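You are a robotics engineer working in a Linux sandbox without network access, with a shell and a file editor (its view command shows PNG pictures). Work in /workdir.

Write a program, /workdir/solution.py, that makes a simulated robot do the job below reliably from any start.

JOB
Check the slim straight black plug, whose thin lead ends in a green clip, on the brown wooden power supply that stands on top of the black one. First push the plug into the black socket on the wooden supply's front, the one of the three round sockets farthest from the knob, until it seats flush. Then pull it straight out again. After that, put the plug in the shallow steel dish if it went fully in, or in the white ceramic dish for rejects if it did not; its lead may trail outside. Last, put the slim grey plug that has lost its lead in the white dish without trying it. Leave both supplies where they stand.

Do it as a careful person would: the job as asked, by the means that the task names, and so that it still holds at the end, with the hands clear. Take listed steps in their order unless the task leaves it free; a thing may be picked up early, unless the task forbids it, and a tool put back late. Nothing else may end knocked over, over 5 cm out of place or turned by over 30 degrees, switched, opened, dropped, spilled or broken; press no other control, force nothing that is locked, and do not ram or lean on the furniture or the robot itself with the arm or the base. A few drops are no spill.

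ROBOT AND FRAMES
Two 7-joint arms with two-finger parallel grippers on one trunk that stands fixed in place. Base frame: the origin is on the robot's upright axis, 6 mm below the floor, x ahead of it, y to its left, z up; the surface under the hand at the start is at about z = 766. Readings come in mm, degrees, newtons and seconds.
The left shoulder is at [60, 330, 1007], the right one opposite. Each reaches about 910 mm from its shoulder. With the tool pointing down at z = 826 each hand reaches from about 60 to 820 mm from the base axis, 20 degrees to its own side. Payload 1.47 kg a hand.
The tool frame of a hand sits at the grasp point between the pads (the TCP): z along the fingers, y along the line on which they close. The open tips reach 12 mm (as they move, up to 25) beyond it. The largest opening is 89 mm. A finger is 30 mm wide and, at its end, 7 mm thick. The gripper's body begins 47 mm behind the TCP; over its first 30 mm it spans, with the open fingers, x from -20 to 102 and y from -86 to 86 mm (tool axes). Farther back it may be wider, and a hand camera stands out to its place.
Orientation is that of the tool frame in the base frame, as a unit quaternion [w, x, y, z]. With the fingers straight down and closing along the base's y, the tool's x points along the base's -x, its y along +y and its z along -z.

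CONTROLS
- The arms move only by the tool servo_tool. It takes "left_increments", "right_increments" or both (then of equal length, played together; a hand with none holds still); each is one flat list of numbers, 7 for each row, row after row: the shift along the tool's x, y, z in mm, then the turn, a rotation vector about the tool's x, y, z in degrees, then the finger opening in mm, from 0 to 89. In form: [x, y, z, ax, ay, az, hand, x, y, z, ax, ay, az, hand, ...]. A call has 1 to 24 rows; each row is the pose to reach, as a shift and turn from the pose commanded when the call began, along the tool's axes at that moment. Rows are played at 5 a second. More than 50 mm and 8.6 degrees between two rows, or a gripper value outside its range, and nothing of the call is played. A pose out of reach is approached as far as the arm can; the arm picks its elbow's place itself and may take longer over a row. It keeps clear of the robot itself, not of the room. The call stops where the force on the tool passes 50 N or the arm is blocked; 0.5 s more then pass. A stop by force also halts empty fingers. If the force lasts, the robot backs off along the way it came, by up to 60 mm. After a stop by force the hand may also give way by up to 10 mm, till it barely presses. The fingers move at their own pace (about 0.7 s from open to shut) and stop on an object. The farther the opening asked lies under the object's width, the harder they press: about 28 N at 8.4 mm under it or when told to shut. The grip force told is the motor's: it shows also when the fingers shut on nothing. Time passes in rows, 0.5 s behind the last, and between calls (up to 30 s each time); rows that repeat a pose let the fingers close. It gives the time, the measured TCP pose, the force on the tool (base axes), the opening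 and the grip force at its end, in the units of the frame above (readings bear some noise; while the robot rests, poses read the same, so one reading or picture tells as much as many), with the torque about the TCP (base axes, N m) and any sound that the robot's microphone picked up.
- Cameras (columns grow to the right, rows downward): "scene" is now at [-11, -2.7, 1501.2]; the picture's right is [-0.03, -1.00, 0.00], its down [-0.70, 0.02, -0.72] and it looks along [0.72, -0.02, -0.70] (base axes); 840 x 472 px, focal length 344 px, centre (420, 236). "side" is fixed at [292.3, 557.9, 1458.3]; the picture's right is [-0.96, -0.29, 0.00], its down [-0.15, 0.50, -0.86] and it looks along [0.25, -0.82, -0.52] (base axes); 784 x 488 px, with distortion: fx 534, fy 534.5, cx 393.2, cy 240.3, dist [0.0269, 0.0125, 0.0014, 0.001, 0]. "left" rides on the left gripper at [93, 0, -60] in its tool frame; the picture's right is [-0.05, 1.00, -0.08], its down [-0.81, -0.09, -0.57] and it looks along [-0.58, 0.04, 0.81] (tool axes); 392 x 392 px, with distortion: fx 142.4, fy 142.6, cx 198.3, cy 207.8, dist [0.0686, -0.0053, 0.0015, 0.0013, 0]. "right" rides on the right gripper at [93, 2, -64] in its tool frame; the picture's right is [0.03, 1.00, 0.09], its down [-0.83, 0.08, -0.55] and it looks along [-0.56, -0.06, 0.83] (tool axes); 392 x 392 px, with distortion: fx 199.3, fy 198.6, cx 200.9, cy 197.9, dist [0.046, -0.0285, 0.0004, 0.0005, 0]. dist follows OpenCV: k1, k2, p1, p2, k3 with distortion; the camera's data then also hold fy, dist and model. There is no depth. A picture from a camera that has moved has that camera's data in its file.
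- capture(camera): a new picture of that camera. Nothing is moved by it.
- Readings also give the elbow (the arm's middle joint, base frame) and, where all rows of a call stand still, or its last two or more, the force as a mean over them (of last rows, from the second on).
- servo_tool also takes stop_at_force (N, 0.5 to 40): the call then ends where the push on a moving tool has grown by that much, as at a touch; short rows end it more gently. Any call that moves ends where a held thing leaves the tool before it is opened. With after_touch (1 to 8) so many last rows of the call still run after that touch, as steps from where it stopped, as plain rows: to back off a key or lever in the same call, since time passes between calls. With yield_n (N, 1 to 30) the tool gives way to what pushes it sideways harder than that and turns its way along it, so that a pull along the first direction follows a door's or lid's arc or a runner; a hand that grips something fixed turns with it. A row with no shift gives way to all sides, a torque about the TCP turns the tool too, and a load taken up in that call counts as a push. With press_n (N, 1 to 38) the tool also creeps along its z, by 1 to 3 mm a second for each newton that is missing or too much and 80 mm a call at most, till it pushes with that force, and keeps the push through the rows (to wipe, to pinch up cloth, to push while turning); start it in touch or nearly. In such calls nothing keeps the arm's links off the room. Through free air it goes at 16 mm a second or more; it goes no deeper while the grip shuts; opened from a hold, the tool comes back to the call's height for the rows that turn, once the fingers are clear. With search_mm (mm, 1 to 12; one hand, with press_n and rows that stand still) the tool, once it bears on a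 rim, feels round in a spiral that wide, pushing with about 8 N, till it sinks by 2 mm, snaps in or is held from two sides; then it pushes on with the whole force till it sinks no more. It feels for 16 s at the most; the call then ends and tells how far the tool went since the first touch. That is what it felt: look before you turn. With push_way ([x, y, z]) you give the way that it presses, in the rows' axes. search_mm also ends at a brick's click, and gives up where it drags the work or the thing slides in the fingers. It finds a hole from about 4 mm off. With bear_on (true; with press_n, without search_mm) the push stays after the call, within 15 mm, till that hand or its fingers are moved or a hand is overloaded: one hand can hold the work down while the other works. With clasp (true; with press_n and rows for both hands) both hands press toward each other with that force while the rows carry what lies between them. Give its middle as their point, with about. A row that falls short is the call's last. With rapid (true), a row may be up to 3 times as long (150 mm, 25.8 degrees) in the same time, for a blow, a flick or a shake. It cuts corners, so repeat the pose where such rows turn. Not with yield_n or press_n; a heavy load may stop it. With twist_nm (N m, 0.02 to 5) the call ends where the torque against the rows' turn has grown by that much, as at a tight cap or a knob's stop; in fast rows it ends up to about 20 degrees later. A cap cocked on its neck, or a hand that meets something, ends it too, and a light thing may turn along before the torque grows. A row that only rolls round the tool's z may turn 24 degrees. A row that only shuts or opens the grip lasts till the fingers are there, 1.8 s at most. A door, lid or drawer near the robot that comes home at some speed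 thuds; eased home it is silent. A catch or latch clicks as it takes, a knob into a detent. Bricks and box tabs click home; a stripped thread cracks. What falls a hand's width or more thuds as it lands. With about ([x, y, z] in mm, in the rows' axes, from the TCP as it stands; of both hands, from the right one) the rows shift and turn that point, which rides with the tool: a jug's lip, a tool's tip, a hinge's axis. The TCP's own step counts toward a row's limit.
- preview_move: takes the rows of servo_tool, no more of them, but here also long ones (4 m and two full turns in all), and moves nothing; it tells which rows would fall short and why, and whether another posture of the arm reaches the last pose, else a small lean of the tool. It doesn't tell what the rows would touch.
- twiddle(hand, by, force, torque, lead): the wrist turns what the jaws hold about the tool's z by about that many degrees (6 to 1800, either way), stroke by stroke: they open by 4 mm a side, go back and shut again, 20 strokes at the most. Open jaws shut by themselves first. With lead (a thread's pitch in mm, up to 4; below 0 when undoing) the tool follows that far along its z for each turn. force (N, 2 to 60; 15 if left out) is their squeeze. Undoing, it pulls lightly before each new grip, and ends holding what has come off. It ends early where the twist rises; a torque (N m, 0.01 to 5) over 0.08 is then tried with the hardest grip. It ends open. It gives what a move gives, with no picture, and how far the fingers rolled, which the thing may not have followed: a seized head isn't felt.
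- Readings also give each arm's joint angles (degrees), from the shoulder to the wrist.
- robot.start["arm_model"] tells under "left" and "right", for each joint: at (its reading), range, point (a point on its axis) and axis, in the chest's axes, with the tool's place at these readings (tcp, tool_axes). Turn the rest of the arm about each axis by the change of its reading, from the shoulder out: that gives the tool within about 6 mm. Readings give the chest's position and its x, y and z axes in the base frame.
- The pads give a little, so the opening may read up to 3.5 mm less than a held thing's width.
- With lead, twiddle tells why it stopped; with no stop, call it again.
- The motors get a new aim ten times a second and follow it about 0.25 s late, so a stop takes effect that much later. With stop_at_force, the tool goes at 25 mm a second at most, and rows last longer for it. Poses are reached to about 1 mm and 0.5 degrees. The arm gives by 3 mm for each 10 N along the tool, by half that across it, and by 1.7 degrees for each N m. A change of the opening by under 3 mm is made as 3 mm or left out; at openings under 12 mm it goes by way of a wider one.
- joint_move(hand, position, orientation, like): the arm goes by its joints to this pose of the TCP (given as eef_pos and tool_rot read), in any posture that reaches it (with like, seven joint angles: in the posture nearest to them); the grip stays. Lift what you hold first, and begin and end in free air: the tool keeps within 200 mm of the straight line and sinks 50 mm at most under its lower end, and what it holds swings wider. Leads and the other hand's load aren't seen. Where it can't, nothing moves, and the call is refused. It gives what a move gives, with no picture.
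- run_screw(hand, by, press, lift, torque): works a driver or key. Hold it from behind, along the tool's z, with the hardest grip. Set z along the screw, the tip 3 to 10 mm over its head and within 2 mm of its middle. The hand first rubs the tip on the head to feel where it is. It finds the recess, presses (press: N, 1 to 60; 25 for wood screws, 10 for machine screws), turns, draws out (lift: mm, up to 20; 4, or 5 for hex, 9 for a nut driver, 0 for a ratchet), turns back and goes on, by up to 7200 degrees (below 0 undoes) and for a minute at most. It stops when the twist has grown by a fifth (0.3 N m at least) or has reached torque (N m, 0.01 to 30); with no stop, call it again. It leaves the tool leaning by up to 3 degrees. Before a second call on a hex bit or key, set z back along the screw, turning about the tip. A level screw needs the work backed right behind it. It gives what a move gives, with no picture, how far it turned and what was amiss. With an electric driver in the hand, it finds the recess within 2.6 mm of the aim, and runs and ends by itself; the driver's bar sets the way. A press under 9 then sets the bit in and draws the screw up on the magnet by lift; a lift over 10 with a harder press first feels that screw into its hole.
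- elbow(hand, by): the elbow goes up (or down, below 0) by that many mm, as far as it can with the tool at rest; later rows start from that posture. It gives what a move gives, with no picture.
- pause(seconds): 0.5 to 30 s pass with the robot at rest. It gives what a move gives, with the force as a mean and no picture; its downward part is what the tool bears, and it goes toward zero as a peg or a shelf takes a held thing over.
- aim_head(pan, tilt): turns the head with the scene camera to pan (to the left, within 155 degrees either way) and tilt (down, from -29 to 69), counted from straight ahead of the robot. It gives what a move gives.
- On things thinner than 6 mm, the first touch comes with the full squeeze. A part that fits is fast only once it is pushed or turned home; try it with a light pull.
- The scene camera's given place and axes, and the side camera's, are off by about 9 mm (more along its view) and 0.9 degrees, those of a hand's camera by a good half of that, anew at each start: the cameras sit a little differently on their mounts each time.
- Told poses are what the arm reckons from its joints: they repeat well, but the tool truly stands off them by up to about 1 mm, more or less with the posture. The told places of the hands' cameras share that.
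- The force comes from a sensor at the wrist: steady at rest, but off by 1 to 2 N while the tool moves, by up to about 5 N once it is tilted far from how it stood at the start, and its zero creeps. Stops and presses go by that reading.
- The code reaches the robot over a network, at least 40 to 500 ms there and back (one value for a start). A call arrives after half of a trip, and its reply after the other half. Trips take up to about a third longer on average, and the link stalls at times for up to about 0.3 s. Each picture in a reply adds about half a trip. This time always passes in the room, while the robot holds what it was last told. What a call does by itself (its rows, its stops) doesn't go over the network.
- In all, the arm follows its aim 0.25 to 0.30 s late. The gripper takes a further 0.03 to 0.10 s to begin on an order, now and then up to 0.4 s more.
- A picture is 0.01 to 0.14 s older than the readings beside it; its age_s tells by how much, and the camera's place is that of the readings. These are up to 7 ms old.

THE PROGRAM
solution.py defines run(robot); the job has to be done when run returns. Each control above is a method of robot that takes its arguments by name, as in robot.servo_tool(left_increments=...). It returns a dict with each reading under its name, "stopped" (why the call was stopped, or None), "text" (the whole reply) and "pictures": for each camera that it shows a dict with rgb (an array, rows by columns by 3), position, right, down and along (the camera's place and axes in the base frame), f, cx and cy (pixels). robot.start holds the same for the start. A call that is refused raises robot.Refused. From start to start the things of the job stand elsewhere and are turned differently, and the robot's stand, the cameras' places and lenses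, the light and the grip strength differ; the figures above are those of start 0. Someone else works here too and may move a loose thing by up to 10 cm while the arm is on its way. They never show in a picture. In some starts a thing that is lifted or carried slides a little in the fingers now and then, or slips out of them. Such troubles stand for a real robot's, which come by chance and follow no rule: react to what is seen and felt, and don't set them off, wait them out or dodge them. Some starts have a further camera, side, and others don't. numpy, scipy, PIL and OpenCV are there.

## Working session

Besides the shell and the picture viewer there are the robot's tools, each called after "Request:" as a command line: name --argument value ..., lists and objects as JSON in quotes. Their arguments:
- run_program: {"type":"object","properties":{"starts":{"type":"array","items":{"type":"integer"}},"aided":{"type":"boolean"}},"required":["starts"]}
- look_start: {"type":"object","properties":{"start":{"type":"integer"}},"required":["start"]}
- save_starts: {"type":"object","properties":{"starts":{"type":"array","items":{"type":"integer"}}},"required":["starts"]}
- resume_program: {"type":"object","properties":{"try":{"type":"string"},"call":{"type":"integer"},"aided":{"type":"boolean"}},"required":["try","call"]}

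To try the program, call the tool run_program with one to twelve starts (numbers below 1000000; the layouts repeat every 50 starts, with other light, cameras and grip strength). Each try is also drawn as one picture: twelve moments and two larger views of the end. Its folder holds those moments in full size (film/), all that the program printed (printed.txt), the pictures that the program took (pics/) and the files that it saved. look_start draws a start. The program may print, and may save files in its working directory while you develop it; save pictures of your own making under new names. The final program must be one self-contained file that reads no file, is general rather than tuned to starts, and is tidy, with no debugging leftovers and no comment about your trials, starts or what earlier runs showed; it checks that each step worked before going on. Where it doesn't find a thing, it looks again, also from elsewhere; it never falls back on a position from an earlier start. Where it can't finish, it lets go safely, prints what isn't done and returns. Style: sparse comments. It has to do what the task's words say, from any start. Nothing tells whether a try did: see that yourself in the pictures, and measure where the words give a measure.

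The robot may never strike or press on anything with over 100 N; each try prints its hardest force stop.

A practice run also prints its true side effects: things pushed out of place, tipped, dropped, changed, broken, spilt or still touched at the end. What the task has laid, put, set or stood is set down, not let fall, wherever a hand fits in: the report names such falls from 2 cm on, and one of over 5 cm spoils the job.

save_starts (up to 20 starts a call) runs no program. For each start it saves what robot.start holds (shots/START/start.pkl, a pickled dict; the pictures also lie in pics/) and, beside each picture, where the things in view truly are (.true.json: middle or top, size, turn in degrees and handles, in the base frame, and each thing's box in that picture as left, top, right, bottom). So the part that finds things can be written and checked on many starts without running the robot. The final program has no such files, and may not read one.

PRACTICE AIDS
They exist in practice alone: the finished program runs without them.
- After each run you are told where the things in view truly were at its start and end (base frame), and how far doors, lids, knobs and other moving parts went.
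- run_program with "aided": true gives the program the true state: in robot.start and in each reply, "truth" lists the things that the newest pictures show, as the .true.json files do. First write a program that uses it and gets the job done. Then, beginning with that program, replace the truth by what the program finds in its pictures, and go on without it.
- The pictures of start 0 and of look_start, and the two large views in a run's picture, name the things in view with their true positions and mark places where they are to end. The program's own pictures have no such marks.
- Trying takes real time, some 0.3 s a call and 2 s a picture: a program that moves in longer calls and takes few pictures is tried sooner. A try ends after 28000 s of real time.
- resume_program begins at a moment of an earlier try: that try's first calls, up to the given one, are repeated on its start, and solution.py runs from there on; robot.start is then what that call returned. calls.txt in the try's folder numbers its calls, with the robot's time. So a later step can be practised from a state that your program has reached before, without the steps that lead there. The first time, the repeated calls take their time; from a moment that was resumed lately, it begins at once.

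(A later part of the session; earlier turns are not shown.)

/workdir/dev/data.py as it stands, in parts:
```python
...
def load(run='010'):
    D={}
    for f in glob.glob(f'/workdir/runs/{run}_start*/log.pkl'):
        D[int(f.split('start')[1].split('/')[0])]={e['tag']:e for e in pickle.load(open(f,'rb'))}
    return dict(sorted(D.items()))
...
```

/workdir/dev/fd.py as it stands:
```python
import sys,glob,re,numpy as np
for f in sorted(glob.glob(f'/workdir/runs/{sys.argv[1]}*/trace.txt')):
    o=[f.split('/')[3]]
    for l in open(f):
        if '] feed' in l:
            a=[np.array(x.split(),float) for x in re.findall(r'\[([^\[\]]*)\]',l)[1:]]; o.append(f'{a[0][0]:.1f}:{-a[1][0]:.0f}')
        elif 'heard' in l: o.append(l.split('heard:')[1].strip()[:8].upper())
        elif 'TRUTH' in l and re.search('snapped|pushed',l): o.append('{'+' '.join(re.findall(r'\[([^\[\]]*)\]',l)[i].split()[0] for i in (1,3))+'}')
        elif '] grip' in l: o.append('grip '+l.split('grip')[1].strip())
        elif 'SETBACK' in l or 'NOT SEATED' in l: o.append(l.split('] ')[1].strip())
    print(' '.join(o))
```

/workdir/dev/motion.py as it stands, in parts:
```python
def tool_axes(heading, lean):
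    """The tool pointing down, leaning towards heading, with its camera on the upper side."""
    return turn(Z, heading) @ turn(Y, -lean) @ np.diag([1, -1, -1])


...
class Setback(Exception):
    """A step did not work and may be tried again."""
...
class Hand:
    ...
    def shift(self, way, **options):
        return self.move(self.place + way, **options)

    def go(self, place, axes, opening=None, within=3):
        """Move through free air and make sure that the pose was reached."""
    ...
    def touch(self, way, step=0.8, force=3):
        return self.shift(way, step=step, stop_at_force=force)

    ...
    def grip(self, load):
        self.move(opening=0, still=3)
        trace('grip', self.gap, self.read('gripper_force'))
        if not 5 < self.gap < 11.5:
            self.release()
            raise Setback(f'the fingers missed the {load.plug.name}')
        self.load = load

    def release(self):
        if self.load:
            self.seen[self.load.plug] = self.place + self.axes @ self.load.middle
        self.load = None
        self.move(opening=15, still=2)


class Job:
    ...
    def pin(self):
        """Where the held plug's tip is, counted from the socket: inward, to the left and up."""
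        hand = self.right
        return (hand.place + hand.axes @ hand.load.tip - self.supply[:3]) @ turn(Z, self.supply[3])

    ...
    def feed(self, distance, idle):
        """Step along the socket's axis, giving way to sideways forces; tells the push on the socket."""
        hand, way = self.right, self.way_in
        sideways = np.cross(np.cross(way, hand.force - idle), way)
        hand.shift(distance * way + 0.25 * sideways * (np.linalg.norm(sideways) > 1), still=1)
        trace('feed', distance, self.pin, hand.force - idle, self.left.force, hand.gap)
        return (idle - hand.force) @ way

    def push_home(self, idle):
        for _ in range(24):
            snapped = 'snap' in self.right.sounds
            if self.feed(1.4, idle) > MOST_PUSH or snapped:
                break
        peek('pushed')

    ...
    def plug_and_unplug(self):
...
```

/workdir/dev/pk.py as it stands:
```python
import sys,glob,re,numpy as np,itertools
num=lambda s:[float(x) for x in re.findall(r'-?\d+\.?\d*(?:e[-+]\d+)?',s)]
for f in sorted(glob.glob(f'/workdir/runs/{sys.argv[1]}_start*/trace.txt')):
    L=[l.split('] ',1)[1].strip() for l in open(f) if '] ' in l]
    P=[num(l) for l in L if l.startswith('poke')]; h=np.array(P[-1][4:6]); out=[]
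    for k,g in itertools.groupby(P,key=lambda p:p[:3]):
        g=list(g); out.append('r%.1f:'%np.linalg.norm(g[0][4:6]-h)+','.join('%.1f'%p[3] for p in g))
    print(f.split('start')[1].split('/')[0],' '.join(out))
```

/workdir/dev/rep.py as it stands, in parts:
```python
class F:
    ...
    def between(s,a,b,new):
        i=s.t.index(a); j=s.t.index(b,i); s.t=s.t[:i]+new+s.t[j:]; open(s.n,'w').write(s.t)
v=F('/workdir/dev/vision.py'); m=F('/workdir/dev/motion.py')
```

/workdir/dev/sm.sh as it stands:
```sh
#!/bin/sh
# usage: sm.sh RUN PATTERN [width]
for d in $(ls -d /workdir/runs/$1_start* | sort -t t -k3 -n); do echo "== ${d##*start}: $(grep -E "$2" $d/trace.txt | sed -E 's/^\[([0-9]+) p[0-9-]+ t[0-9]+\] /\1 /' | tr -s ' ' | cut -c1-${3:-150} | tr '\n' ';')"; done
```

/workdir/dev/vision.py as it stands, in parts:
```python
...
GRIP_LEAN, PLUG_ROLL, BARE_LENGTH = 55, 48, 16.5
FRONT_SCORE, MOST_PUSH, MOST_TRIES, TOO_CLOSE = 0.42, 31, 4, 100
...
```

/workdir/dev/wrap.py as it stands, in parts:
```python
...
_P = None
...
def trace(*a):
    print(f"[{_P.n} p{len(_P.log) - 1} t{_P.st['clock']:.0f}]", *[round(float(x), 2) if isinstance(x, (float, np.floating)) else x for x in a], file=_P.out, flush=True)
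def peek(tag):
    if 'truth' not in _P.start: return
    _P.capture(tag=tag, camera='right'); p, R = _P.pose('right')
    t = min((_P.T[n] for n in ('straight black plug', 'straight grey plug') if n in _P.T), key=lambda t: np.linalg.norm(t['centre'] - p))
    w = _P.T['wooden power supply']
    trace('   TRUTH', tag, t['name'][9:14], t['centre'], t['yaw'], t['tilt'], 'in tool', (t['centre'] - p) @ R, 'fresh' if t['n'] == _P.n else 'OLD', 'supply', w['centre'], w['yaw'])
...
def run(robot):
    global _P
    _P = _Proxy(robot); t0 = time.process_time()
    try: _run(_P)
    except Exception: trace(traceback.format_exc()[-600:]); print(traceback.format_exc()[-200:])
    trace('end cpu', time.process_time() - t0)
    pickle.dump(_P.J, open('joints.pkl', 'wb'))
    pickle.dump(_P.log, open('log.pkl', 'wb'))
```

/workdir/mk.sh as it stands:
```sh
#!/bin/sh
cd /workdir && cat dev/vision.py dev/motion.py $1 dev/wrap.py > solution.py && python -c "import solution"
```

```bash
cd /workdir && cat > dev/x6.py <<'EOF'


BARE_LENGTH = 21
def _push(self, idle):
    for _ in range(24):
        self.feed(1.4, idle)
        if 'snap' in self.right.sounds: break
    peek('snapped'); d0 = self.pin[0]
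    for _ in range(22):
        if self.feed(1.4, idle) > 30 or self.pin[0] > d0 + 7: break
    peek('pushed')
Job.push_home = _push
_pull = Job.pull_out
def _pl(self, idle):
    _pull(self, idle); peek('pulled'); raise SystemError
Job.pull_out = _pl
_m0 = Hand.move
def _m(self, *a, **k):
    if sys.exc_info()[0] is SystemError: return False
    return _m0(self, *a, **k)
Hand.move = _m
EOF
sed -i 's/    except Exception: trace/    except SystemError: pass\n    except Exception: trace/' dev/wrap.py; ./mk.sh dev/x6.py
```

```text
(no output)
```

Request:
run_program --starts '[114,157,160]' --aided true

```text
start 114: the program ran to its end; ended at 267 s after 177 calls; force stops 0; side effects: none; picture: runs/029_start114/film.png
truly, at the start (base frame, mm): straight black plug middle [474.0, -17.0, 772.0], turned 0.0 degrees; wooden power supply middle [807.0, -64.0, 941.0], turned -93.0 degrees; steel parts dish middle [285.0, -63.0, 777.0], turned 37.0 degrees; straight grey plug middle [404.0, 76.0, 771.0], turned -88.0 degrees; white solvent dish middle [365.0, 147.0, 784.0], turned -96.0 degrees
truly, at the end (base frame, mm): straight black plug middle [720.0, -17.0, 925.0], turned -94.0 degrees; wooden power supply middle [814.0, -64.0, 941.0], turned -93.0 degrees; steel parts dish middle [285.0, -63.0, 777.0], turned 37.0 degrees; straight grey plug middle [404.0, 76.0, 771.0], turned -88.0 degrees; white solvent dish middle [365.0, 147.0, 784.0], turned -96.0 degrees; wooden supply switch middle [721.0, -99.0, 958.0], turned to -12.0 degrees (shut -12.0, open 12.0); wooden supply knob middle [718.0, -102.0, 930.0], turned to -135.0 degrees (shut -135.0, open 135.0); thin green-clip lead middle [552.0, -95.0, 823.0]; voltage knob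 middle [713.0, -87.0, 820.0], turned to -135.0 degrees (shut -135.0, open 135.0); flux tub middle [544.0, -39.0, 784.0], turned -51.0 degrees; iron temperature wheel middle [627.0, -115.0, 786.0], turned to 25.0 degrees (shut -125.0, open 125.0); angled black plug middle [711.0, -24.0, 782.0], turned -90.0 degrees; angled red plug middle [711.0, -54.0, 782.0], turned -90.0 degrees; dc power supply middle [785.0, -52.0, 837.0], turned -90.0 degrees; red supply lead middle [675.0, 43.0, 773.0]; soldering iron middle [687.0, -117.0, 779.0], turned 0.0 degrees
truly, parts that move: wooden supply knob turns from -135 (shut) to 135 (open) degrees: -135 at the start, -135 to -135 on the way, -135 at the end; voltage knob turns from -135 (shut) to 135 (open) degrees: -135 at the start, -135 to -135 on the way, -135 at the end; tweezer leaf turns from 0 (shut) to 3 (open) degrees: 3.2 at the start, 3.2 to 3.2 on the way, 3.2 at the end; wooden supply switch turns from -12 (shut) to 12 (open) degrees: -12 at the start, -12 to -12 on the way, -12 at the end; iron temperature wheel turns from -125 (shut) to 125 (open) degrees: 25 at the start, 25 to 25 on the way, 25 at the end; dc supply switch turns from -12 (shut) to 12 (open) degrees: -12 at the start, -12 to -12 on the way, -12 at the end; nipper handle turns from 0 (shut) to 30 (open) degrees: 29.8 at the start, 29.8 to 29.8 on the way, 29.8 at the end; multimeter dial turns from -150 (shut) to 150 (open) degrees: -60 at the start, -60 to -60 on the way, -60 at the end
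Setback: the fingers missed the black plug
The black plug went fully in.
Setback: the hand cannot get at the black plug
Setback: the hand cannot get at the black plug
Setback: the hand cannot get at the black plug
Setback: the hand cannot get at the black plug
Setback: the hand cannot get at the black plug
Setback: the hand cannot get at the black plug
Not done: put the black plug in its dish; put the grey plug in the white dish; see that both plugs are still in their dishes.

start 157: the program ran to its end; ended at 567 s after 268 calls; force stops 0; side effects: none; picture: runs/029_start157/film.png
truly, at the start (base frame, mm): straight black plug middle [561.0, -79.0, 766.0], turned -4.0 degrees; wooden power supply middle [890.0, -149.0, 935.0], turned -97.0 degrees; steel parts dish middle [373.0, -99.0, 771.0], turned -167.0 degrees; straight grey plug middle [511.0, 1.0, 765.0], turned -100.0 degrees; white solvent dish middle [396.0, 9.0, 778.0], turned -106.0 degrees
truly, at the end (base frame, mm): straight black plug middle [802.0, -95.0, 917.0], turned -98.0 degrees; wooden power supply middle [892.0, -149.0, 935.0], turned -97.0 degrees; steel parts dish middle [373.0, -99.0, 771.0], turned -167.0 degrees; straight grey plug middle [511.0, 1.0, 765.0], turned -100.0 degrees; white solvent dish middle [396.0, 9.0, 778.0], turned -106.0 degrees; thin green-clip lead middle [654.0, -36.0, 810.0]; wooden supply switch middle [796.0, -177.0, 950.0], turned to -12.0 degrees (shut -12.0, open 12.0); wooden supply knob middle [794.0, -180.0, 922.0], turned to -135.0 degrees (shut -135.0, open 135.0); flux tub middle [692.0, -32.0, 777.0], turned -137.0 degrees; green test clip middle [559.0, -98.0, 766.0], turned -90.0 degrees; iron temperature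 wheel middle [707.0, -187.0, 780.0], turned to 25.0 degrees (shut -125.0, open 125.0); red supply lead middle [766.0, -33.0, 766.0]; black supply lead middle [764.0, -9.0, 765.0]; voltage knob middle [794.0, -165.0, 812.0], turned to -135.0 degrees (shut -135.0, open 135.0); angled black plug middle [797.0, -102.0, 774.0], turned -94.0 degrees; angled red plug middle [795.0, -132.0, 774.0], turned -94.0 degrees
truly, parts that move: wooden supply switch turns from -12 (shut) to 12 (open) degrees: -12 at the start, -12 to -12 on the way, -12 at the end; wooden supply knob turns from -135 (shut) to 135 (open) degrees: -135 at the start, -135 to -135 on the way, -135 at the end; iron temperature wheel turns from -125 (shut) to 125 (open) degrees: 25 at the start, 25 to 25 on the way, 25 at the end; voltage knob turns from -135 (shut) to 135 (open) degrees: -135 at the start, -135 to -135 on the way, -135 at the end; dc supply switch turns from -12 (shut) to 12 (open) degrees: -12 at the start, -12 to -12 on the way, -12 at the end; nipper handle turns from 0 (shut) to 30 (open) degrees: 29.8 at the start, 29.8 to 29.8 on the way, 29.8 at the end; tweezer leaf turns from 0 (shut) to 3 (open) degrees: 3.2 at the start, 3.2 to 3.2 on the way, 3.2 at the end
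Setback: the fingers missed the black plug
The black plug went fully in.
Setback: the hand cannot get at the black plug
Setback: the black plug was not found
Setback: the hand cannot get at the black plug
Setback: the black plug was not found
Setback: the black plug was not found
Setback: the black plug was not found
Not done: put the black plug in its dish; put the grey plug in the white dish; see that both plugs are still in their dishes.

start 160: the program ran to its end; ended at 259 s after 152 calls; force stops 0; side effects: none; picture: runs/029_start160/film.png
truly, at the start (base frame, mm): straight black plug middle [508.0, -49.0, 756.0], turned -3.0 degrees; wooden power supply middle [839.0, -115.0, 925.0], turned -96.0 degrees; steel parts dish middle [396.0, -234.0, 761.0], turned 164.0 degrees; straight grey plug middle [438.0, 38.0, 755.0], turned -91.0 degrees; white solvent dish middle [298.0, 135.0, 769.0], turned -98.0 degrees
truly, at the end (base frame, mm): straight black plug middle [753.0, -63.0, 907.0], turned -98.0 degrees; wooden power supply middle [842.0, -117.0, 925.0], turned -98.0 degrees; steel parts dish middle [396.0, -234.0, 761.0], turned 164.0 degrees; straight grey plug middle [438.0, 38.0, 755.0], turned -91.0 degrees; white solvent dish middle [298.0, 135.0, 769.0], turned -98.0 degrees; wooden supply switch middle [747.0, -145.0, 940.0], turned to -12.0 degrees (shut -12.0, open 12.0); wooden supply knob middle [744.0, -147.0, 912.0], turned to -135.0 degrees (shut -135.0, open 135.0); thin green-clip lead middle [573.0, -103.0, 804.0]; voltage knob middle [743.0, -132.0, 802.0], turned to -135.0 degrees (shut -135.0, open 135.0); flux tub middle [611.0, -91.0, 768.0], turned -130.0 degrees; iron temperature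 wheel middle [656.0, -156.0, 770.0], turned to 25.0 degrees (shut -125.0, open 125.0); angled black plug middle [745.0, -70.0, 765.0], turned -93.0 degrees; dc power supply middle [817.0, -103.0, 821.0], turned -93.0 degrees; angled red plug middle [744.0, -100.0, 765.0], turned -93.0 degrees; dc supply switch middle [744.0, -132.0, 773.0], turned to -12.0 degrees (shut -12.0, open 12.0); red supply lead middle [713.0, -1.0, 757.0]
truly, parts that move: wooden supply switch turns from -12 (shut) to 12 (open) degrees: -12 at the start, -12 to -12 on the way, -12 at the end; wooden supply knob turns from -135 (shut) to 135 (open) degrees: -135 at the start, -135 to -135 on the way, -135 at the end; voltage knob turns from -135 (shut) to 135 (open) degrees: -135 at the start, -135 to -135 on the way, -135 at the end; dc supply switch turns from -12 (shut) to 12 (open) degrees: -12 at the start, -12 to -12 on the way, -12 at the end; iron temperature wheel turns from -125 (shut) to 125 (open) degrees: 25 at the start, 25 to 25 on the way, 25 at the end; nipper handle turns from 0 (shut) to 30 (open) degrees: 29.8 at the start, 29.8 to 29.8 on the way, 29.8 at the end; tweezer leaf turns from 0 (shut) to 3 (open) degrees: 3.2 at the start, 3.2 to 3.2 on the way, 3.2 at the end
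Setback: the fingers missed the black plug
The black plug went fully in.
Setback: the hand cannot get at the black plug
Setback: the hand cannot get at the black plug
Setback: the hand cannot get at the black plug
Setback: the hand cannot get at the black plug
Setback: the hand cannot get at the black plug
Setback: the hand cannot get at the black plug
Not done: put the black plug in its dish; put the grey plug in the white dish; see that both plugs are still in their dishes.
```

```bash
cd /workdir && python dev/fd.py 029; python dev/pk.py 029; dev/sm.sh 029 "TRUTH (gripped|carried|snapped|pushed|pulled)" 300 | sed -E 's/TRUTH ([a-z]+) black \[[^]]*\] ([^i]*)in tool (\[[^]]*\])[^;]*/\1 \2 \3/g'; for s in 114 157 160; do grep feed runs/029_start$s/trace.txt | awk '{printf "%s ", $NF}'; echo; done
```

```text
029_start114 grip 6.9 27.2 9.7:2 9.7:4 9.8:7 9.9:8 10.0:10 10.1:11 10.2:14 10.2:15 10.4:17 10.6:18 10.9:21 11.7:22 11.7:22 11.9:23 SNAP 13.3:23 {717.0, 810.0,} 13.8:26 14.0:27 16.3:25 16.5:25 17.1:29 17.4:28 17.8:32 {721.0, 814.0,} 17.4:26 17.4:23 16.7:18 16.7:17 16.8:12 16.8:8 16.7:7 16.6:2 15.9:1 grip 7.1 27.7 17.3:-2 grip 6.9 27.8 17.4:-1 grip 6.9 28.2 17.4:-2 grip 7.1 27.7 19.4:-4 19.3:-9 18.7:-11 17.9:-14 grip 0.0 21.1 SETBACK the fingers missed the black plug SETBACK the hand cannot get at the black plug SETBACK the hand cannot get at the black plug SETBACK the hand cannot get at the black plug SETBACK the hand cannot get at the black plug SETBACK the hand cannot get at the black plug SETBACK the hand cannot get at the black plug
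029_start157 grip 7.2 27.7 10.9:4 11.0:6 10.9:8 11.0:12 11.2:14 11.2:16 11.3:17 11.4:19 11.7:22 11.9:23 SNAP 13.5:23 {801.0, 891.0,} 13.9:24 14.2:26 14.6:28 15.1:30 15.5:32 {803.0, 892.0,} 15.6:25 15.8:20 15.9:14 15.9:10 15.8:3 15.8:0 15.6:-3 15.0:-6 14.7:-10 grip 4.3 25.6 SETBACK the fingers missed the black plug SETBACK the hand cannot get at the black plug SETBACK the black plug was not found SETBACK the hand cannot get at the black plug SETBACK the black plug was not found SETBACK the black plug was not found SETBACK the black plug was not found
029_start160 grip 6.8 27.9 7.4:1 7.4:3 7.6:4 7.7:8 7.7:9 7.9:10 SNAP 9.4:12 {749.0, 839.0,} 9.3:12 9.4:16 9.6:16 9.6:18 9.8:19 10.0:20 10.8:21 11.2:22 11.5:24 11.8:26 12.2:28 12.7:29 12.8:28 13.4:31 {754.0, 843.0,} 13.5:26 12.9:21 12.7:17 12.8:13 12.9:11 12.9:8 grip 0.0 22.8 SETBACK the fingers missed the black plug SETBACK the hand cannot get at the black plug SETBACK the hand cannot get at the black plug SETBACK the hand cannot get at the black plug SETBACK the hand cannot get at the black plug SETBACK the hand cannot get at the black plug SETBACK the hand cannot get at the black plug
114 r7.8:0.7,0.6 r0.0:9.6
157 r8.0:1.6,1.5 r0.0:10.8
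160 r8.8:-0.8,-0.9 r0.0:6.5
== 114: 42 gripped 1.0 90  [-1.46 -0.79 35.81];55 carried -92.0 90  [-2.17 -0.62 36.55];78 snapped -94.0 89  [-0.96 -0.23 36.69];86 pushed -95.0 89  [-2.05 -0.26 36.77];
== 157: 41 gripped -4.0 90  [-2.18 -0.31 34.99];54 carried -95.0 91  [-2.09 -0.49 35.19];72 snapped -97.0 90  [-1.53 -0.26 34.52];78 pushed -98.0 90  [-1.19 0.41 34.14];
== 160: 41 gripped -3.0 90  [-1.59 -0.67 36.23];54 carried -95.0 91  [-2.41 0.42 37.41];68 snapped -97.0 90  [-2.3 -0.11 39.47];83 pushed -99.0 89  [-1.02 1.03 39.65];
6.0 6.0 6.0 6.0 6.0 6.0 6.0 6.0 6.0 6.0 6.0 6.0 6.0 6.0 6.0 6.0 6.0 6.0 6.0 6.0 6.0 6.0 6.0 5.5 5.5 5.5 5.5 5.5 5.5 5.5 4.8 5.3 6.0 5.3 7.1 7.1 7.1 7.1 
7.2 7.2 7.2 7.2 7.2 7.2 7.2 7.2 7.2 7.2 7.2 7.2 7.2 7.2 7.2 7.2 7.2 7.2 7.2 7.2 7.2 7.2 7.2 7.2 7.2 
4.0 4.0 4.0 4.0 4.0 4.0 3.6 3.6 3.6 3.6 3.6 3.6 3.6 3.6 3.6 3.6 3.6 3.6 3.6 3.6 3.6 3.6 3.6 3.6 3.6 3.6 3.6 
```

```bash
cd /workdir/dev && cat rep.py && python - <<'EOF'
from rep import *
v("GRIP_LEAN, PLUG_ROLL, BARE_LENGTH = 55, 48, 16.5","GRIP_LEAN, PLUG_ROLL, BARE_LENGTH = 55, 48, 15")
m("""        trace('feed', distance, self.pin, hand.force - idle, self.left.force, hand.gap)
""","""        trace('feed', distance, self.pin, hand.force - idle, self.left.force, hand.gap)
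""")
m.between("    def push_home(self, idle):","    def plug_and_unplug(self):",'''    def push_home(self, idle):
        """Push until the plug snaps in or goes no farther, then ease off."""
        for _ in range(24):
            snapped = 'snap' in self.right.sounds
            if self.feed(1.4, idle) > MOST_PUSH or snapped:
                break
        peek('pushed')
        for _ in range(16):
            if self.feed(-2, idle) < 5:
                break

    def regrip(self, load, place):
        """Take the plug in the socket anew, deeper in the fingers and close to the panel."""
        hand = self.right
        deeper = 7 * Z @ tool_axes(0, GRIP_LEAN)
        hand.release()
        hand.go(place - hand.axes @ deeper - 4 * self.way_in, hand.axes)
        hand.touch(18 * self.way_in)
        trace('panel touch', (hand.place - place) @ self.way_in)
        hand.shift(-1.5 * self.way_in)
        hand.grip(load._replace(tip=load.tip + deeper, middle=load.middle + deeper))
        peek('gripped')

    def pull_out(self, load, place, idle):
        hand = self.right
        for _ in range(4):
            with contextlib.suppress(Setback):
                if 'snap' in hand.sounds or not hand.load:
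                    self.regrip(load, place)
                for _ in range(30):
                    self.feed(-2.5 if self.pin[0] > 2 else -7, idle)
                    if self.pin[0] < -12:
                        return
            if 'pop' in hand.sounds:
                break
        raise Setback('the black plug did not come out with the hand')

''')
m("""            hand.sounds = ''
            try:
                self.push_home(idle)
                self.pull_out(idle)
""","""            load, place, hand.sounds = hand.load, hand.place, ''
            try:
                with contextlib.suppress(Slipped):
                    self.push_home(idle)
                self.pull_out(load, place, idle)
""")
m("""        print('The black plug went fully in.'""","""        if self.seated and not hand.load and 'pop' not in hand.sounds:
            raise Setback('the black plug is still in the socket')
        print('The black plug went fully in.'""")
EOF
sed -n '/def push_home/,/def try_black/p' motion.py | head -80 | tail -28; cd .. && ./mk.sh
```

```text
class F:
    def __init__(s,n): s.n=n; s.t=open(n).read()
    def __call__(s,a,b):
        assert s.t.count(a)==1,(s.t.count(a),a)
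        s.t=s.t.replace(a,b); open(s.n,'w').write(s.t)
    def between(s,a,b,new):
        i=s.t.index(a); j=s.t.index(b,i); s.t=s.t[:i]+new+s.t[j:]; open(s.n,'w').write(s.t)
v=F('/workdir/dev/vision.py'); m=F('/workdir/dev/motion.py')
                        return
            if 'pop' in hand.sounds:
                break
        raise Setback('the black plug did not come out with the hand')

    def plug_and_unplug(self):
        hand = self.right
        views = []
        for depth in (-70, -24):
            self.aim_pin(depth * X)
            views.append(hand.view())
        peek('carried')
        pose, score = fit_front(views, self.supply, False)
        trace('refit', pose, score)
        if score < FRONT_SCORE:
            raise Setback('the sockets are no longer where they were')
        self.supply, idle = pose, hand.force
        if self.enter_socket():
            load, place, hand.sounds = hand.load, hand.place, ''
            try:
                with contextlib.suppress(Slipped):
                    self.push_home(idle)
                self.pull_out(load, place, idle)
            finally:
                self.seated = 'snap' in hand.sounds or 'pop' in hand.sounds
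        self.tries += 1

    def try_black(self):
```

Request:
run_program --starts '[114,160]' --aided true

```text
start 114: the program ran to its end; ended at 239 s after 160 calls; force stops 0; side effects: none; picture: runs/030_start114/film.png
truly, at the start (base frame, mm): straight black plug middle [474.0, -17.0, 772.0], turned 0.0 degrees; wooden power supply middle [807.0, -64.0, 941.0], turned -93.0 degrees; steel parts dish middle [285.0, -63.0, 777.0], turned 37.0 degrees; straight grey plug middle [404.0, 76.0, 771.0], turned -88.0 degrees; white solvent dish middle [365.0, 147.0, 784.0], turned -96.0 degrees
truly, at the end (base frame, mm): straight black plug middle [285.0, -66.0, 777.0], turned 27.0 degrees; wooden power supply middle [808.0, -64.0, 941.0], turned -93.0 degrees; steel parts dish middle [288.0, -62.0, 777.0], turned 37.0 degrees; straight grey plug middle [364.0, 149.0, 775.0], turned 3.0 degrees; white solvent dish middle [365.0, 147.0, 784.0], turned -96.0 degrees; thin green-clip lead middle [408.0, -98.0, 772.0]; flux tub middle [544.0, -39.0, 784.0], turned -51.0 degrees; test pin lead middle [577.0, 213.0, 769.0]; yellow test pin middle [537.0, 311.0, 771.0], turned 149.0 degrees; lead junction block middle [659.0, 151.0, 773.0], turned 112.0 degrees; green test clip middle [386.0, -218.0, 772.0], turned -143.0 degrees; black supply lead middle [672.0, 66.0, 771.0]; red supply lead middle [675.0, 43.0, 772.0]; usb test socket middle [550.0, 337.0, 771.0], turned 173.0 degrees; black crocodile clip middle [586.0, 306.0, 771.0], turned -146.0 degrees; iron temperature wheel middle [627.0, -115.0, 786.0], turned to 25.0 degrees (shut -125.0, open 125.0)
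truly, parts that move: wooden supply knob turns from -135 (shut) to 135 (open) degrees: -135 at the start, -135 to -135 on the way, -135 at the end; voltage knob turns from -135 (shut) to 135 (open) degrees: -135 at the start, -135 to -135 on the way, -135 at the end; tweezer leaf turns from 0 (shut) to 3 (open) degrees: 3.2 at the start, 3.2 to 3.2 on the way, 3.2 at the end; wooden supply switch turns from -12 (shut) to 12 (open) degrees: -12 at the start, -12 to -12 on the way, -12 at the end; iron temperature wheel turns from -125 (shut) to 125 (open) degrees: 25 at the start, 25 to 25 on the way, 25 at the end; dc supply switch turns from -12 (shut) to 12 (open) degrees: -12 at the start, -12 to -12 on the way, -12 at the end; nipper handle turns from 0 (shut) to 30 (open) degrees: 29.8 at the start, 29.8 to 29.8 on the way, 29.8 at the end; multimeter dial turns from -150 (shut) to 150 (open) degrees: -60 at the start, -60 to -60 on the way, -60 at the end
The black plug went fully in.
Done.

start 160: the program ran to its end; ended at 254 s after 152 calls; force stops 0; side effects: none; picture: runs/030_start160/film.png
truly, at the start (base frame, mm): straight black plug middle [508.0, -49.0, 756.0], turned -3.0 degrees; wooden power supply middle [839.0, -115.0, 925.0], turned -96.0 degrees; steel parts dish middle [396.0, -234.0, 761.0], turned 164.0 degrees; straight grey plug middle [438.0, 38.0, 755.0], turned -91.0 degrees; white solvent dish middle [298.0, 135.0, 769.0], turned -98.0 degrees
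truly, at the end (base frame, mm): straight black plug middle [399.0, -235.0, 761.0], turned 8.0 degrees; wooden power supply middle [840.0, -116.0, 925.0], turned -96.0 degrees; steel parts dish middle [400.0, -233.0, 761.0], turned 164.0 degrees; straight grey plug middle [297.0, 136.0, 759.0], turned 16.0 degrees; white solvent dish middle [298.0, 135.0, 769.0], turned -98.0 degrees; green test clip middle [379.0, -186.0, 756.0], turned -154.0 degrees; test pin lead middle [624.0, 175.0, 753.0]; flux tub middle [611.0, -91.0, 768.0], turned -130.0 degrees; yellow test pin middle [591.0, 274.0, 755.0], turned 146.0 degrees; thin green-clip lead middle [446.0, -251.0, 757.0]; usb test socket middle [605.0, 300.0, 755.0], turned 170.0 degrees; black crocodile clip middle [639.0, 267.0, 755.0], turned -149.0 degrees; lead junction block middle [703.0, 108.0, 757.0], turned 109.0 degrees
truly, parts that move: wooden supply switch turns from -12 (shut) to 12 (open) degrees: -12 at the start, -12 to -12 on the way, -12 at the end; wooden supply knob turns from -135 (shut) to 135 (open) degrees: -135 at the start, -135 to -135 on the way, -135 at the end; voltage knob turns from -135 (shut) to 135 (open) degrees: -135 at the start, -135 to -135 on the way, -135 at the end; dc supply switch turns from -12 (shut) to 12 (open) degrees: -12 at the start, -12 to -12 on the way, -12 at the end; iron temperature wheel turns from -125 (shut) to 125 (open) degrees: 25 at the start, 25 to 25 on the way, 25 at the end; nipper handle turns from 0 (shut) to 30 (open) degrees: 29.8 at the start, 29.8 to 29.8 on the way, 29.8 at the end; tweezer leaf turns from 0 (shut) to 3 (open) degrees: 3.2 at the start, 3.2 to 3.2 on the way, 3.2 at the end
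The black plug went fully in.
Done.
```

```bash
cd /workdir && python dev/fd.py 030; python dev/pk.py 030; cat > dev/it.sh <<'EOF'
/workdir/dev/sm.sh $1 "TRUTH (gripped|carried|snapped|pushed|pulled|over)|panel touch|set down" 300 | sed -E 's/TRUTH ([a-z]+) (black|grey) +\[[^]]*\] ([^i]*)in tool (\[[^]]*\])[^;]*/\1 \2 \4/g'
EOF
sh dev/it.sh 030; grep -A14 "panel touch" runs/030_start114/trace.txt | cut -c1-120
```

```text
030_start114 grip 7.1 27.7 10.1:3 10.2:5 10.2:7 10.3:11 10.3:13 10.3:13 10.4:18 10.5:19 10.6:20 10.7:21 11.0:22 SNAP 12.3:22 12.6:24 {715.0, 808.0,} 12.4:20 12.5:17 12.5:13 12.6:10 12.4:7 12.5:3 grip 7.6 28.1 13.6:-5 13.6:-12 13.4:-15 13.1:-19 POP 0.9:0 -6.0:-0 -13.5:0 grip 8.5 28.2
030_start160 grip 7.2 27.8 10.8:4 10.9:5 10.9:7 11.3:10 11.4:11 SNAP 12.4:11 12.5:12 {749.0, 840.0,} 12.4:8 12.4:4 grip 7.6 28.1 13.9:-6 POP 8.7:2 7.2:-2 4.2:0 0.9:0 -6.1:0 -13.2:-0 grip 8.3 28.4
114 r7.9:0.2,0.2 r0.0:10.1
160 r8.1:1.4,1.4 r1.8:1.7 r0.0:10.8
== 114: 42 gripped black [-4.85 0.21 30.74];55 carried black [-4. -0.94 31.3 ];77 pushed black [-5.27 -0.12 29.98];87 panel touch 4.81;90 gripped black [ 0.22 -0.16 24.85];109 over black [ 0.11 -0.16 25.57];112 set down [-0.29 0.41 1.2 ];131 gripped grey [-0.09 0.4 21.3 ];138 over grey [ 0.47 0.2 21.1 ];141 set down [ 0.23 -0.04 1.48];
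== 160: 41 gripped black [-5.55 0.12 30.15];54 carried black [-5.12 0.37 31.01];73 pushed black [-5.62 0.32 30.53];79 panel touch 4.22;82 gripped black [-0.07 0.05 24.9 ];101 over black [ 0.17 0.56 24.92];104 set down [-0.4 -0.14 1.01];123 gripped grey [ 0.73 -0.27 21.5 ];130 over grey [ 1.29 -0.26 21.41];133 set down [0.24 0.44 1.09];
[87 p18 t142] panel touch 4.81
[89 p18 t144] grip 7.6 28.1
[90 p19 t144]    TRUTH gripped black [715.0, -17.0, 923.0] -94.0 90 in tool [ 0.22 -0.16 24.85] fresh supply [808.0, -64
[91 p19 t145] feed -2.5 [13.59  1.94 -0.45] [5.  2.4 0.7] [-1.3 -0.9 24.8] 7.6
[92 p19 t146] feed -2.5 [13.55  1.77 -0.39] [11.5  4.1  0.4] [-2.1 -0.4 25.1] 7.6
[93 p19 t147] feed -2.5 [13.37  1.82 -0.33] [14.9  4.4  0.1] [-2.4 -0.7 25.2] 7.6
[94 p19 t148] feed -2.5 [13.06  1.53 -0.33] [18.6  4.1  0.1] [-3.9 -0.1 25.5] 7.6
[95 p19 t149]    >> servo_tool heard: pop
[95 p19 t149] feed -2.5 [ 0.88  5.42 -1.  ] [-0.1 -0.1  0.4] [-1.7 -0.6 24.7] 7.6
[96 p19 t150] feed -7 [-6.04  5.83  0.14] [ 0.  -0.1  0.4] [-1.5 -0.8 24.8] 7.6
[97 p19 t151] feed -7 [-13.51   6.08   0.  ] [-0.3  0.1  0.3] [-1.6 -0.9 25. ] 7.6
[103 p19 t168] turned down [-24.6  20.2  64.3 108.3 -20.7  54.5   2.8]
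[105 p20 t171] locate steel dish [284.5  -63.5  767.22] 1.08
[108 p21 t175] close steel dish [0.5 1.5 0. ] 1.1
[109 p22 t175]    TRUTH over black [284.0, -65.0, 806.0] 19.0 86 in tool [ 0.11 -0.16 25.57] fresh supply [808.0, -64.0,
```

```bash
cd /workdir/dev && python - <<'EOF'
from rep import *
m("""        trace('set down', hand.place - place)
        hand.release()
""","""        trace('set down', hand.place - place)
        hand.shift(1.5 * Z)
        hand.release()
""")
EOF
cat > x7.py <<'EOF'


# fault injection: wrong grip along the plug, by layout
_take = Job.take_black
def _t(self):
    global BARE_LENGTH
    x = _P.start['truth']; x = x['things'] if isinstance(x, dict) else x
    x = [t for t in x if t['name'] == 'straight black plug'][0]['centre'][0]
    BARE_LENGTH = {474: 10 if self.tries == 0 else 15, 561: 21, 508: 21.5}.get(int(x), 10)
    _take(self)
Job.take_black = _t
EOF
cd .. && ./mk.sh dev/x7.py
```

```text
(no output)
```

Request:
run_program --starts '[114,157,160,118]' --aided true

```text
start 114: the program ran to its end; ended at 318 s after 233 calls; force stops 0; side effects: wood plug black is still touched; picture: runs/031_start114/film.png
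truly, at the start (base frame, mm): straight black plug middle [474.0, -17.0, 772.0], turned 0.0 degrees; wooden power supply middle [807.0, -64.0, 941.0], turned -93.0 degrees; steel parts dish middle [285.0, -63.0, 777.0], turned 37.0 degrees; straight grey plug middle [404.0, 76.0, 771.0], turned -88.0 degrees; white solvent dish middle [365.0, 147.0, 784.0], turned -96.0 degrees
truly, at the end (base frame, mm): straight black plug middle [344.0, -51.0, 855.0], turned 15.0 degrees; wooden power supply middle [813.0, -63.0, 941.0], turned -92.0 degrees; steel parts dish middle [285.0, -63.0, 777.0], turned 37.0 degrees; straight grey plug middle [404.0, 76.0, 771.0], turned -88.0 degrees; white solvent dish middle [365.0, 147.0, 784.0], turned -96.0 degrees; thin green-clip lead middle [428.0, -90.0, 799.0]; green test clip middle [393.0, -215.0, 772.0], turned -144.0 degrees; flux tub middle [544.0, -39.0, 784.0], turned -51.0 degrees; soldering iron middle [687.0, -117.0, 779.0], turned 0.0 degrees; red supply lead middle [675.0, 43.0, 772.0]; black meter lead middle [676.0, -180.0, 770.0]; black supply lead middle [672.0, 67.0, 771.0]; angled red plug middle [711.0, -54.0, 781.0], turned -90.0 degrees; voltage knob middle [712.0, -86.0, 818.0], turned to -135.0 degrees (shut -135.0, open 135.0); angled black plug middle [712.0, -24.0, 781.0], turned -90.0 degrees; transistor heat sink middle [302.0, -426.0, 770.0], turned -109.0 degrees
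truly, parts that move: wooden supply knob turns from -135 (shut) to 135 (open) degrees: -135 at the start, -135 to -135 on the way, -135 at the end; voltage knob turns from -135 (shut) to 135 (open) degrees: -135 at the start, -135 to -135 on the way, -135 at the end; tweezer leaf turns from 0 (shut) to 3 (open) degrees: 3.2 at the start, 3.2 to 3.2 on the way, 3.2 at the end; wooden supply switch turns from -12 (shut) to 12 (open) degrees: -12 at the start, -12 to -12 on the way, -12 at the end; iron temperature wheel turns from -125 (shut) to 125 (open) degrees: 25 at the start, 25 to 25 on the way, 25 at the end; dc supply switch turns from -12 (shut) to 12 (open) degrees: -12 at the start, -12 to -12 on the way, -12 at the end; nipper handle turns from 0 (shut) to 30 (open) degrees: 29.8 at the start, 29.8 to 29.8 on the way, 29.8 at the end; multimeter dial turns from -150 (shut) to 150 (open) degrees: -60 at the start, -60 to -60 on the way, -60 at the end
The black plug went fully in.
Setback: the right hand did not reach [293. -83. 852.]
Setback: the right hand did not reach [294. -82. 852.]
Setback: the right hand did not reach [292. -83. 852.]
Setback: the right hand did not reach [291. -82. 852.]
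Setback: the right hand did not reach [292. -82. 852.]
Setback: the right hand did not reach [292. -81. 852.]
Setback: the right hand did not reach [475. -40. 849.]
Setback: the right hand did not reach [475. -40. 849.]
Setback: the right hand did not reach [475. -40. 849.]
Setback: the right hand did not reach [475. -40. 849.]
Setback: the right hand did not reach [475. -40. 849.]
Setback: the right hand did not reach [475. -40. 849.]
Not done: put the black plug in its dish; put the grey plug in the white dish; see that both plugs are still in their dishes; let go and move clear.

start 157: the program ran to its end; ended at 265 s after 165 calls; force stops 0; side effects: none; picture: runs/031_start157/film.png
truly, at the start (base frame, mm): straight black plug middle [561.0, -79.0, 766.0], turned -4.0 degrees; wooden power supply middle [890.0, -149.0, 935.0], turned -97.0 degrees; steel parts dish middle [373.0, -99.0, 771.0], turned -167.0 degrees; straight grey plug middle [511.0, 1.0, 765.0], turned -100.0 degrees; white solvent dish middle [396.0, 9.0, 778.0], turned -106.0 degrees
truly, at the end (base frame, mm): straight black plug middle [373.0, -101.0, 770.0], turned 8.0 degrees; wooden power supply middle [891.0, -149.0, 935.0], turned -97.0 degrees; steel parts dish middle [373.0, -99.0, 771.0], turned -167.0 degrees; straight grey plug middle [395.0, 10.0, 769.0], turned 0.0 degrees; white solvent dish middle [396.0, 9.0, 778.0], turned -106.0 degrees; thin green-clip lead middle [484.0, -150.0, 766.0]; green test clip middle [461.0, -275.0, 766.0], turned -147.0 degrees; flux tub middle [692.0, -32.0, 777.0], turned -137.0 degrees; iron temperature wheel middle [707.0, -187.0, 780.0], turned to 25.0 degrees (shut -125.0, open 125.0); test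 pin lead middle [679.0, 143.0, 763.0]; wooden supply switch middle [796.0, -178.0, 950.0], turned to -12.0 degrees (shut -12.0, open 12.0); wooden supply knob middle [793.0, -180.0, 922.0], turned to -135.0 degrees (shut -135.0, open 135.0); red supply lead middle [766.0, -33.0, 766.0]; black supply lead middle [764.0, -9.0, 765.0]; soldering iron middle [767.0, -193.0, 773.0], turned -4.0 degrees; lead junction block middle [757.0, 76.0, 767.0], turned 108.0 degrees
truly, parts that move: wooden supply switch turns from -12 (shut) to 12 (open) degrees: -12 at the start, -12 to -12 on the way, -12 at the end; wooden supply knob turns from -135 (shut) to 135 (open) degrees: -135 at the start, -135 to -135 on the way, -135 at the end; iron temperature wheel turns from -125 (shut) to 125 (open) degrees: 25 at the start, 25 to 25 on the way, 25 at the end; voltage knob turns from -135 (shut) to 135 (open) degrees: -135 at the start, -135 to -135 on the way, -135 at the end; dc supply switch turns from -12 (shut) to 12 (open) degrees: -12 at the start, -12 to -12 on the way, -12 at the end; nipper handle turns from 0 (shut) to 30 (open) degrees: 29.8 at the start, 29.8 to 29.8 on the way, 29.8 at the end
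The black plug went fully in.
Done.

start 160: the program ran to its end; ended at 252 s after 152 calls; force stops 0; side effects: none; picture: runs/031_start160/film.png
truly, at the start (base frame, mm): straight black plug middle [508.0, -49.0, 756.0], turned -3.0 degrees; wooden power supply middle [839.0, -115.0, 925.0], turned -96.0 degrees; steel parts dish middle [396.0, -234.0, 761.0], turned 164.0 degrees; straight grey plug middle [438.0, 38.0, 755.0], turned -91.0 degrees; white solvent dish middle [298.0, 135.0, 769.0], turned -98.0 degrees
truly, at the end (base frame, mm): straight black plug middle [397.0, -241.0, 762.0], turned 4.0 degrees; wooden power supply middle [840.0, -116.0, 925.0], turned -97.0 degrees; steel parts dish middle [396.0, -233.0, 761.0], turned 164.0 degrees; straight grey plug middle [296.0, 135.0, 759.0], turned 17.0 degrees; white solvent dish middle [298.0, 135.0, 769.0], turned -98.0 degrees; green test clip middle [379.0, -185.0, 756.0], turned -155.0 degrees; test pin lead middle [624.0, 175.0, 753.0]; flux tub middle [611.0, -91.0, 768.0], turned -130.0 degrees; yellow test pin middle [591.0, 274.0, 755.0], turned 146.0 degrees; thin green-clip lead middle [445.0, -250.0, 757.0]; usb test socket middle [605.0, 300.0, 755.0], turned 170.0 degrees; black crocodile clip middle [639.0, 267.0, 755.0], turned -149.0 degrees; lead junction block middle [703.0, 108.0, 757.0], turned 109.0 degrees
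truly, parts that move: wooden supply switch turns from -12 (shut) to 12 (open) degrees: -12 at the start, -12 to -12 on the way, -12 at the end; wooden supply knob turns from -135 (shut) to 135 (open) degrees: -135 at the start, -135 to -135 on the way, -135 at the end; voltage knob turns from -135 (shut) to 135 (open) degrees: -135 at the start, -135 to -135 on the way, -135 at the end; dc supply switch turns from -12 (shut) to 12 (open) degrees: -12 at the start, -12 to -12 on the way, -12 at the end; iron temperature wheel turns from -125 (shut) to 125 (open) degrees: 25 at the start, 25 to 25 on the way, 25 at the end; nipper handle turns from 0 (shut) to 30 (open) degrees: 29.8 at the start, 29.8 to 29.8 on the way, 29.8 at the end; tweezer leaf turns from 0 (shut) to 3 (open) degrees: 3.2 at the start, 3.2 to 3.2 on the way, 3.2 at the end
The black plug went fully in.
Done.

start 118: the program ran to its end; ended at 1187 s after 718 calls; force stops 0; side effects: none; picture: runs/031_start118/film.png
truly, at the start (base frame, mm): straight black plug middle [479.0, 0.0, 759.0], turned 2.0 degrees; wooden power supply middle [814.0, -33.0, 928.0], turned -91.0 degrees; steel parts dish middle [449.0, -198.0, 764.0], turned -78.0 degrees; straight grey plug middle [426.0, 78.0, 758.0], turned -79.0 degrees; white solvent dish middle [294.0, 13.0, 772.0], turned 163.0 degrees
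truly, at the end (base frame, mm): straight black plug middle [293.0, 17.0, 763.0], turned 24.0 degrees; wooden power supply middle [831.0, -29.0, 928.0], turned -91.0 degrees; steel parts dish middle [450.0, -198.0, 764.0], turned -78.0 degrees; straight grey plug middle [277.0, 9.0, 763.0], turned -160.0 degrees; white solvent dish middle [294.0, 13.0, 772.0], turned 163.0 degrees; thin green-clip lead middle [418.0, -40.0, 763.0]; green test clip middle [407.0, -175.0, 759.0], turned -141.0 degrees; iron temperature wheel middle [636.0, -91.0, 773.0], turned to 25.0 degrees (shut -125.0, open 125.0); flux tub middle [640.0, 8.0, 771.0], turned -137.0 degrees; wooden supply knob middle [737.0, -72.0, 921.0], turned to -135.0 degrees (shut -135.0, open 135.0); wooden supply switch middle [741.0, -68.0, 949.0], turned to -12.0 degrees (shut -12.0, open 12.0); soldering iron middle [696.0, -90.0, 767.0], turned 3.0 degrees; red supply lead middle [677.0, 69.0, 759.0]; voltage knob middle [720.0, -59.0, 805.0], turned to -135.0 degrees (shut -135.0, open 135.0); test pin lead middle [572.0, 235.0, 756.0]; black supply lead middle [673.0, 92.0, 758.0]
truly, parts that move: wooden supply switch turns from -12 (shut) to 12 (open) degrees: -12 at the start, -12 to -12 on the way, -12 at the end; wooden supply knob turns from -135 (shut) to 135 (open) degrees: -135 at the start, -135 to -135 on the way, -135 at the end; iron temperature wheel turns from -125 (shut) to 125 (open) degrees: 25 at the start, 25 to 25 on the way, 25 at the end; voltage knob turns from -135 (shut) to 135 (open) degrees: -135 at the start, -135 to -135 on the way, -135 at the end; dc supply switch turns from -12 (shut) to 12 (open) degrees: -12 at the start, -12 to -12 on the way, -12 at the end; tweezer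 leaf turns from 0 (shut) to 3 (open) degrees: 3.2 at the start, 3.2 to 3.2 on the way, 3.2 at the end; nipper handle turns from 0 (shut) to 30 (open) degrees: 29.8 at the start, 29.8 to 29.8 on the way, 29.8 at the end
Setback: the right hand did not reach [478. -16. 836.]
Setback: the right hand did not reach [478. -16. 836.]
The black plug did not go fully in.
Setback: the grey plug is no longer seen where it was
Done.
```

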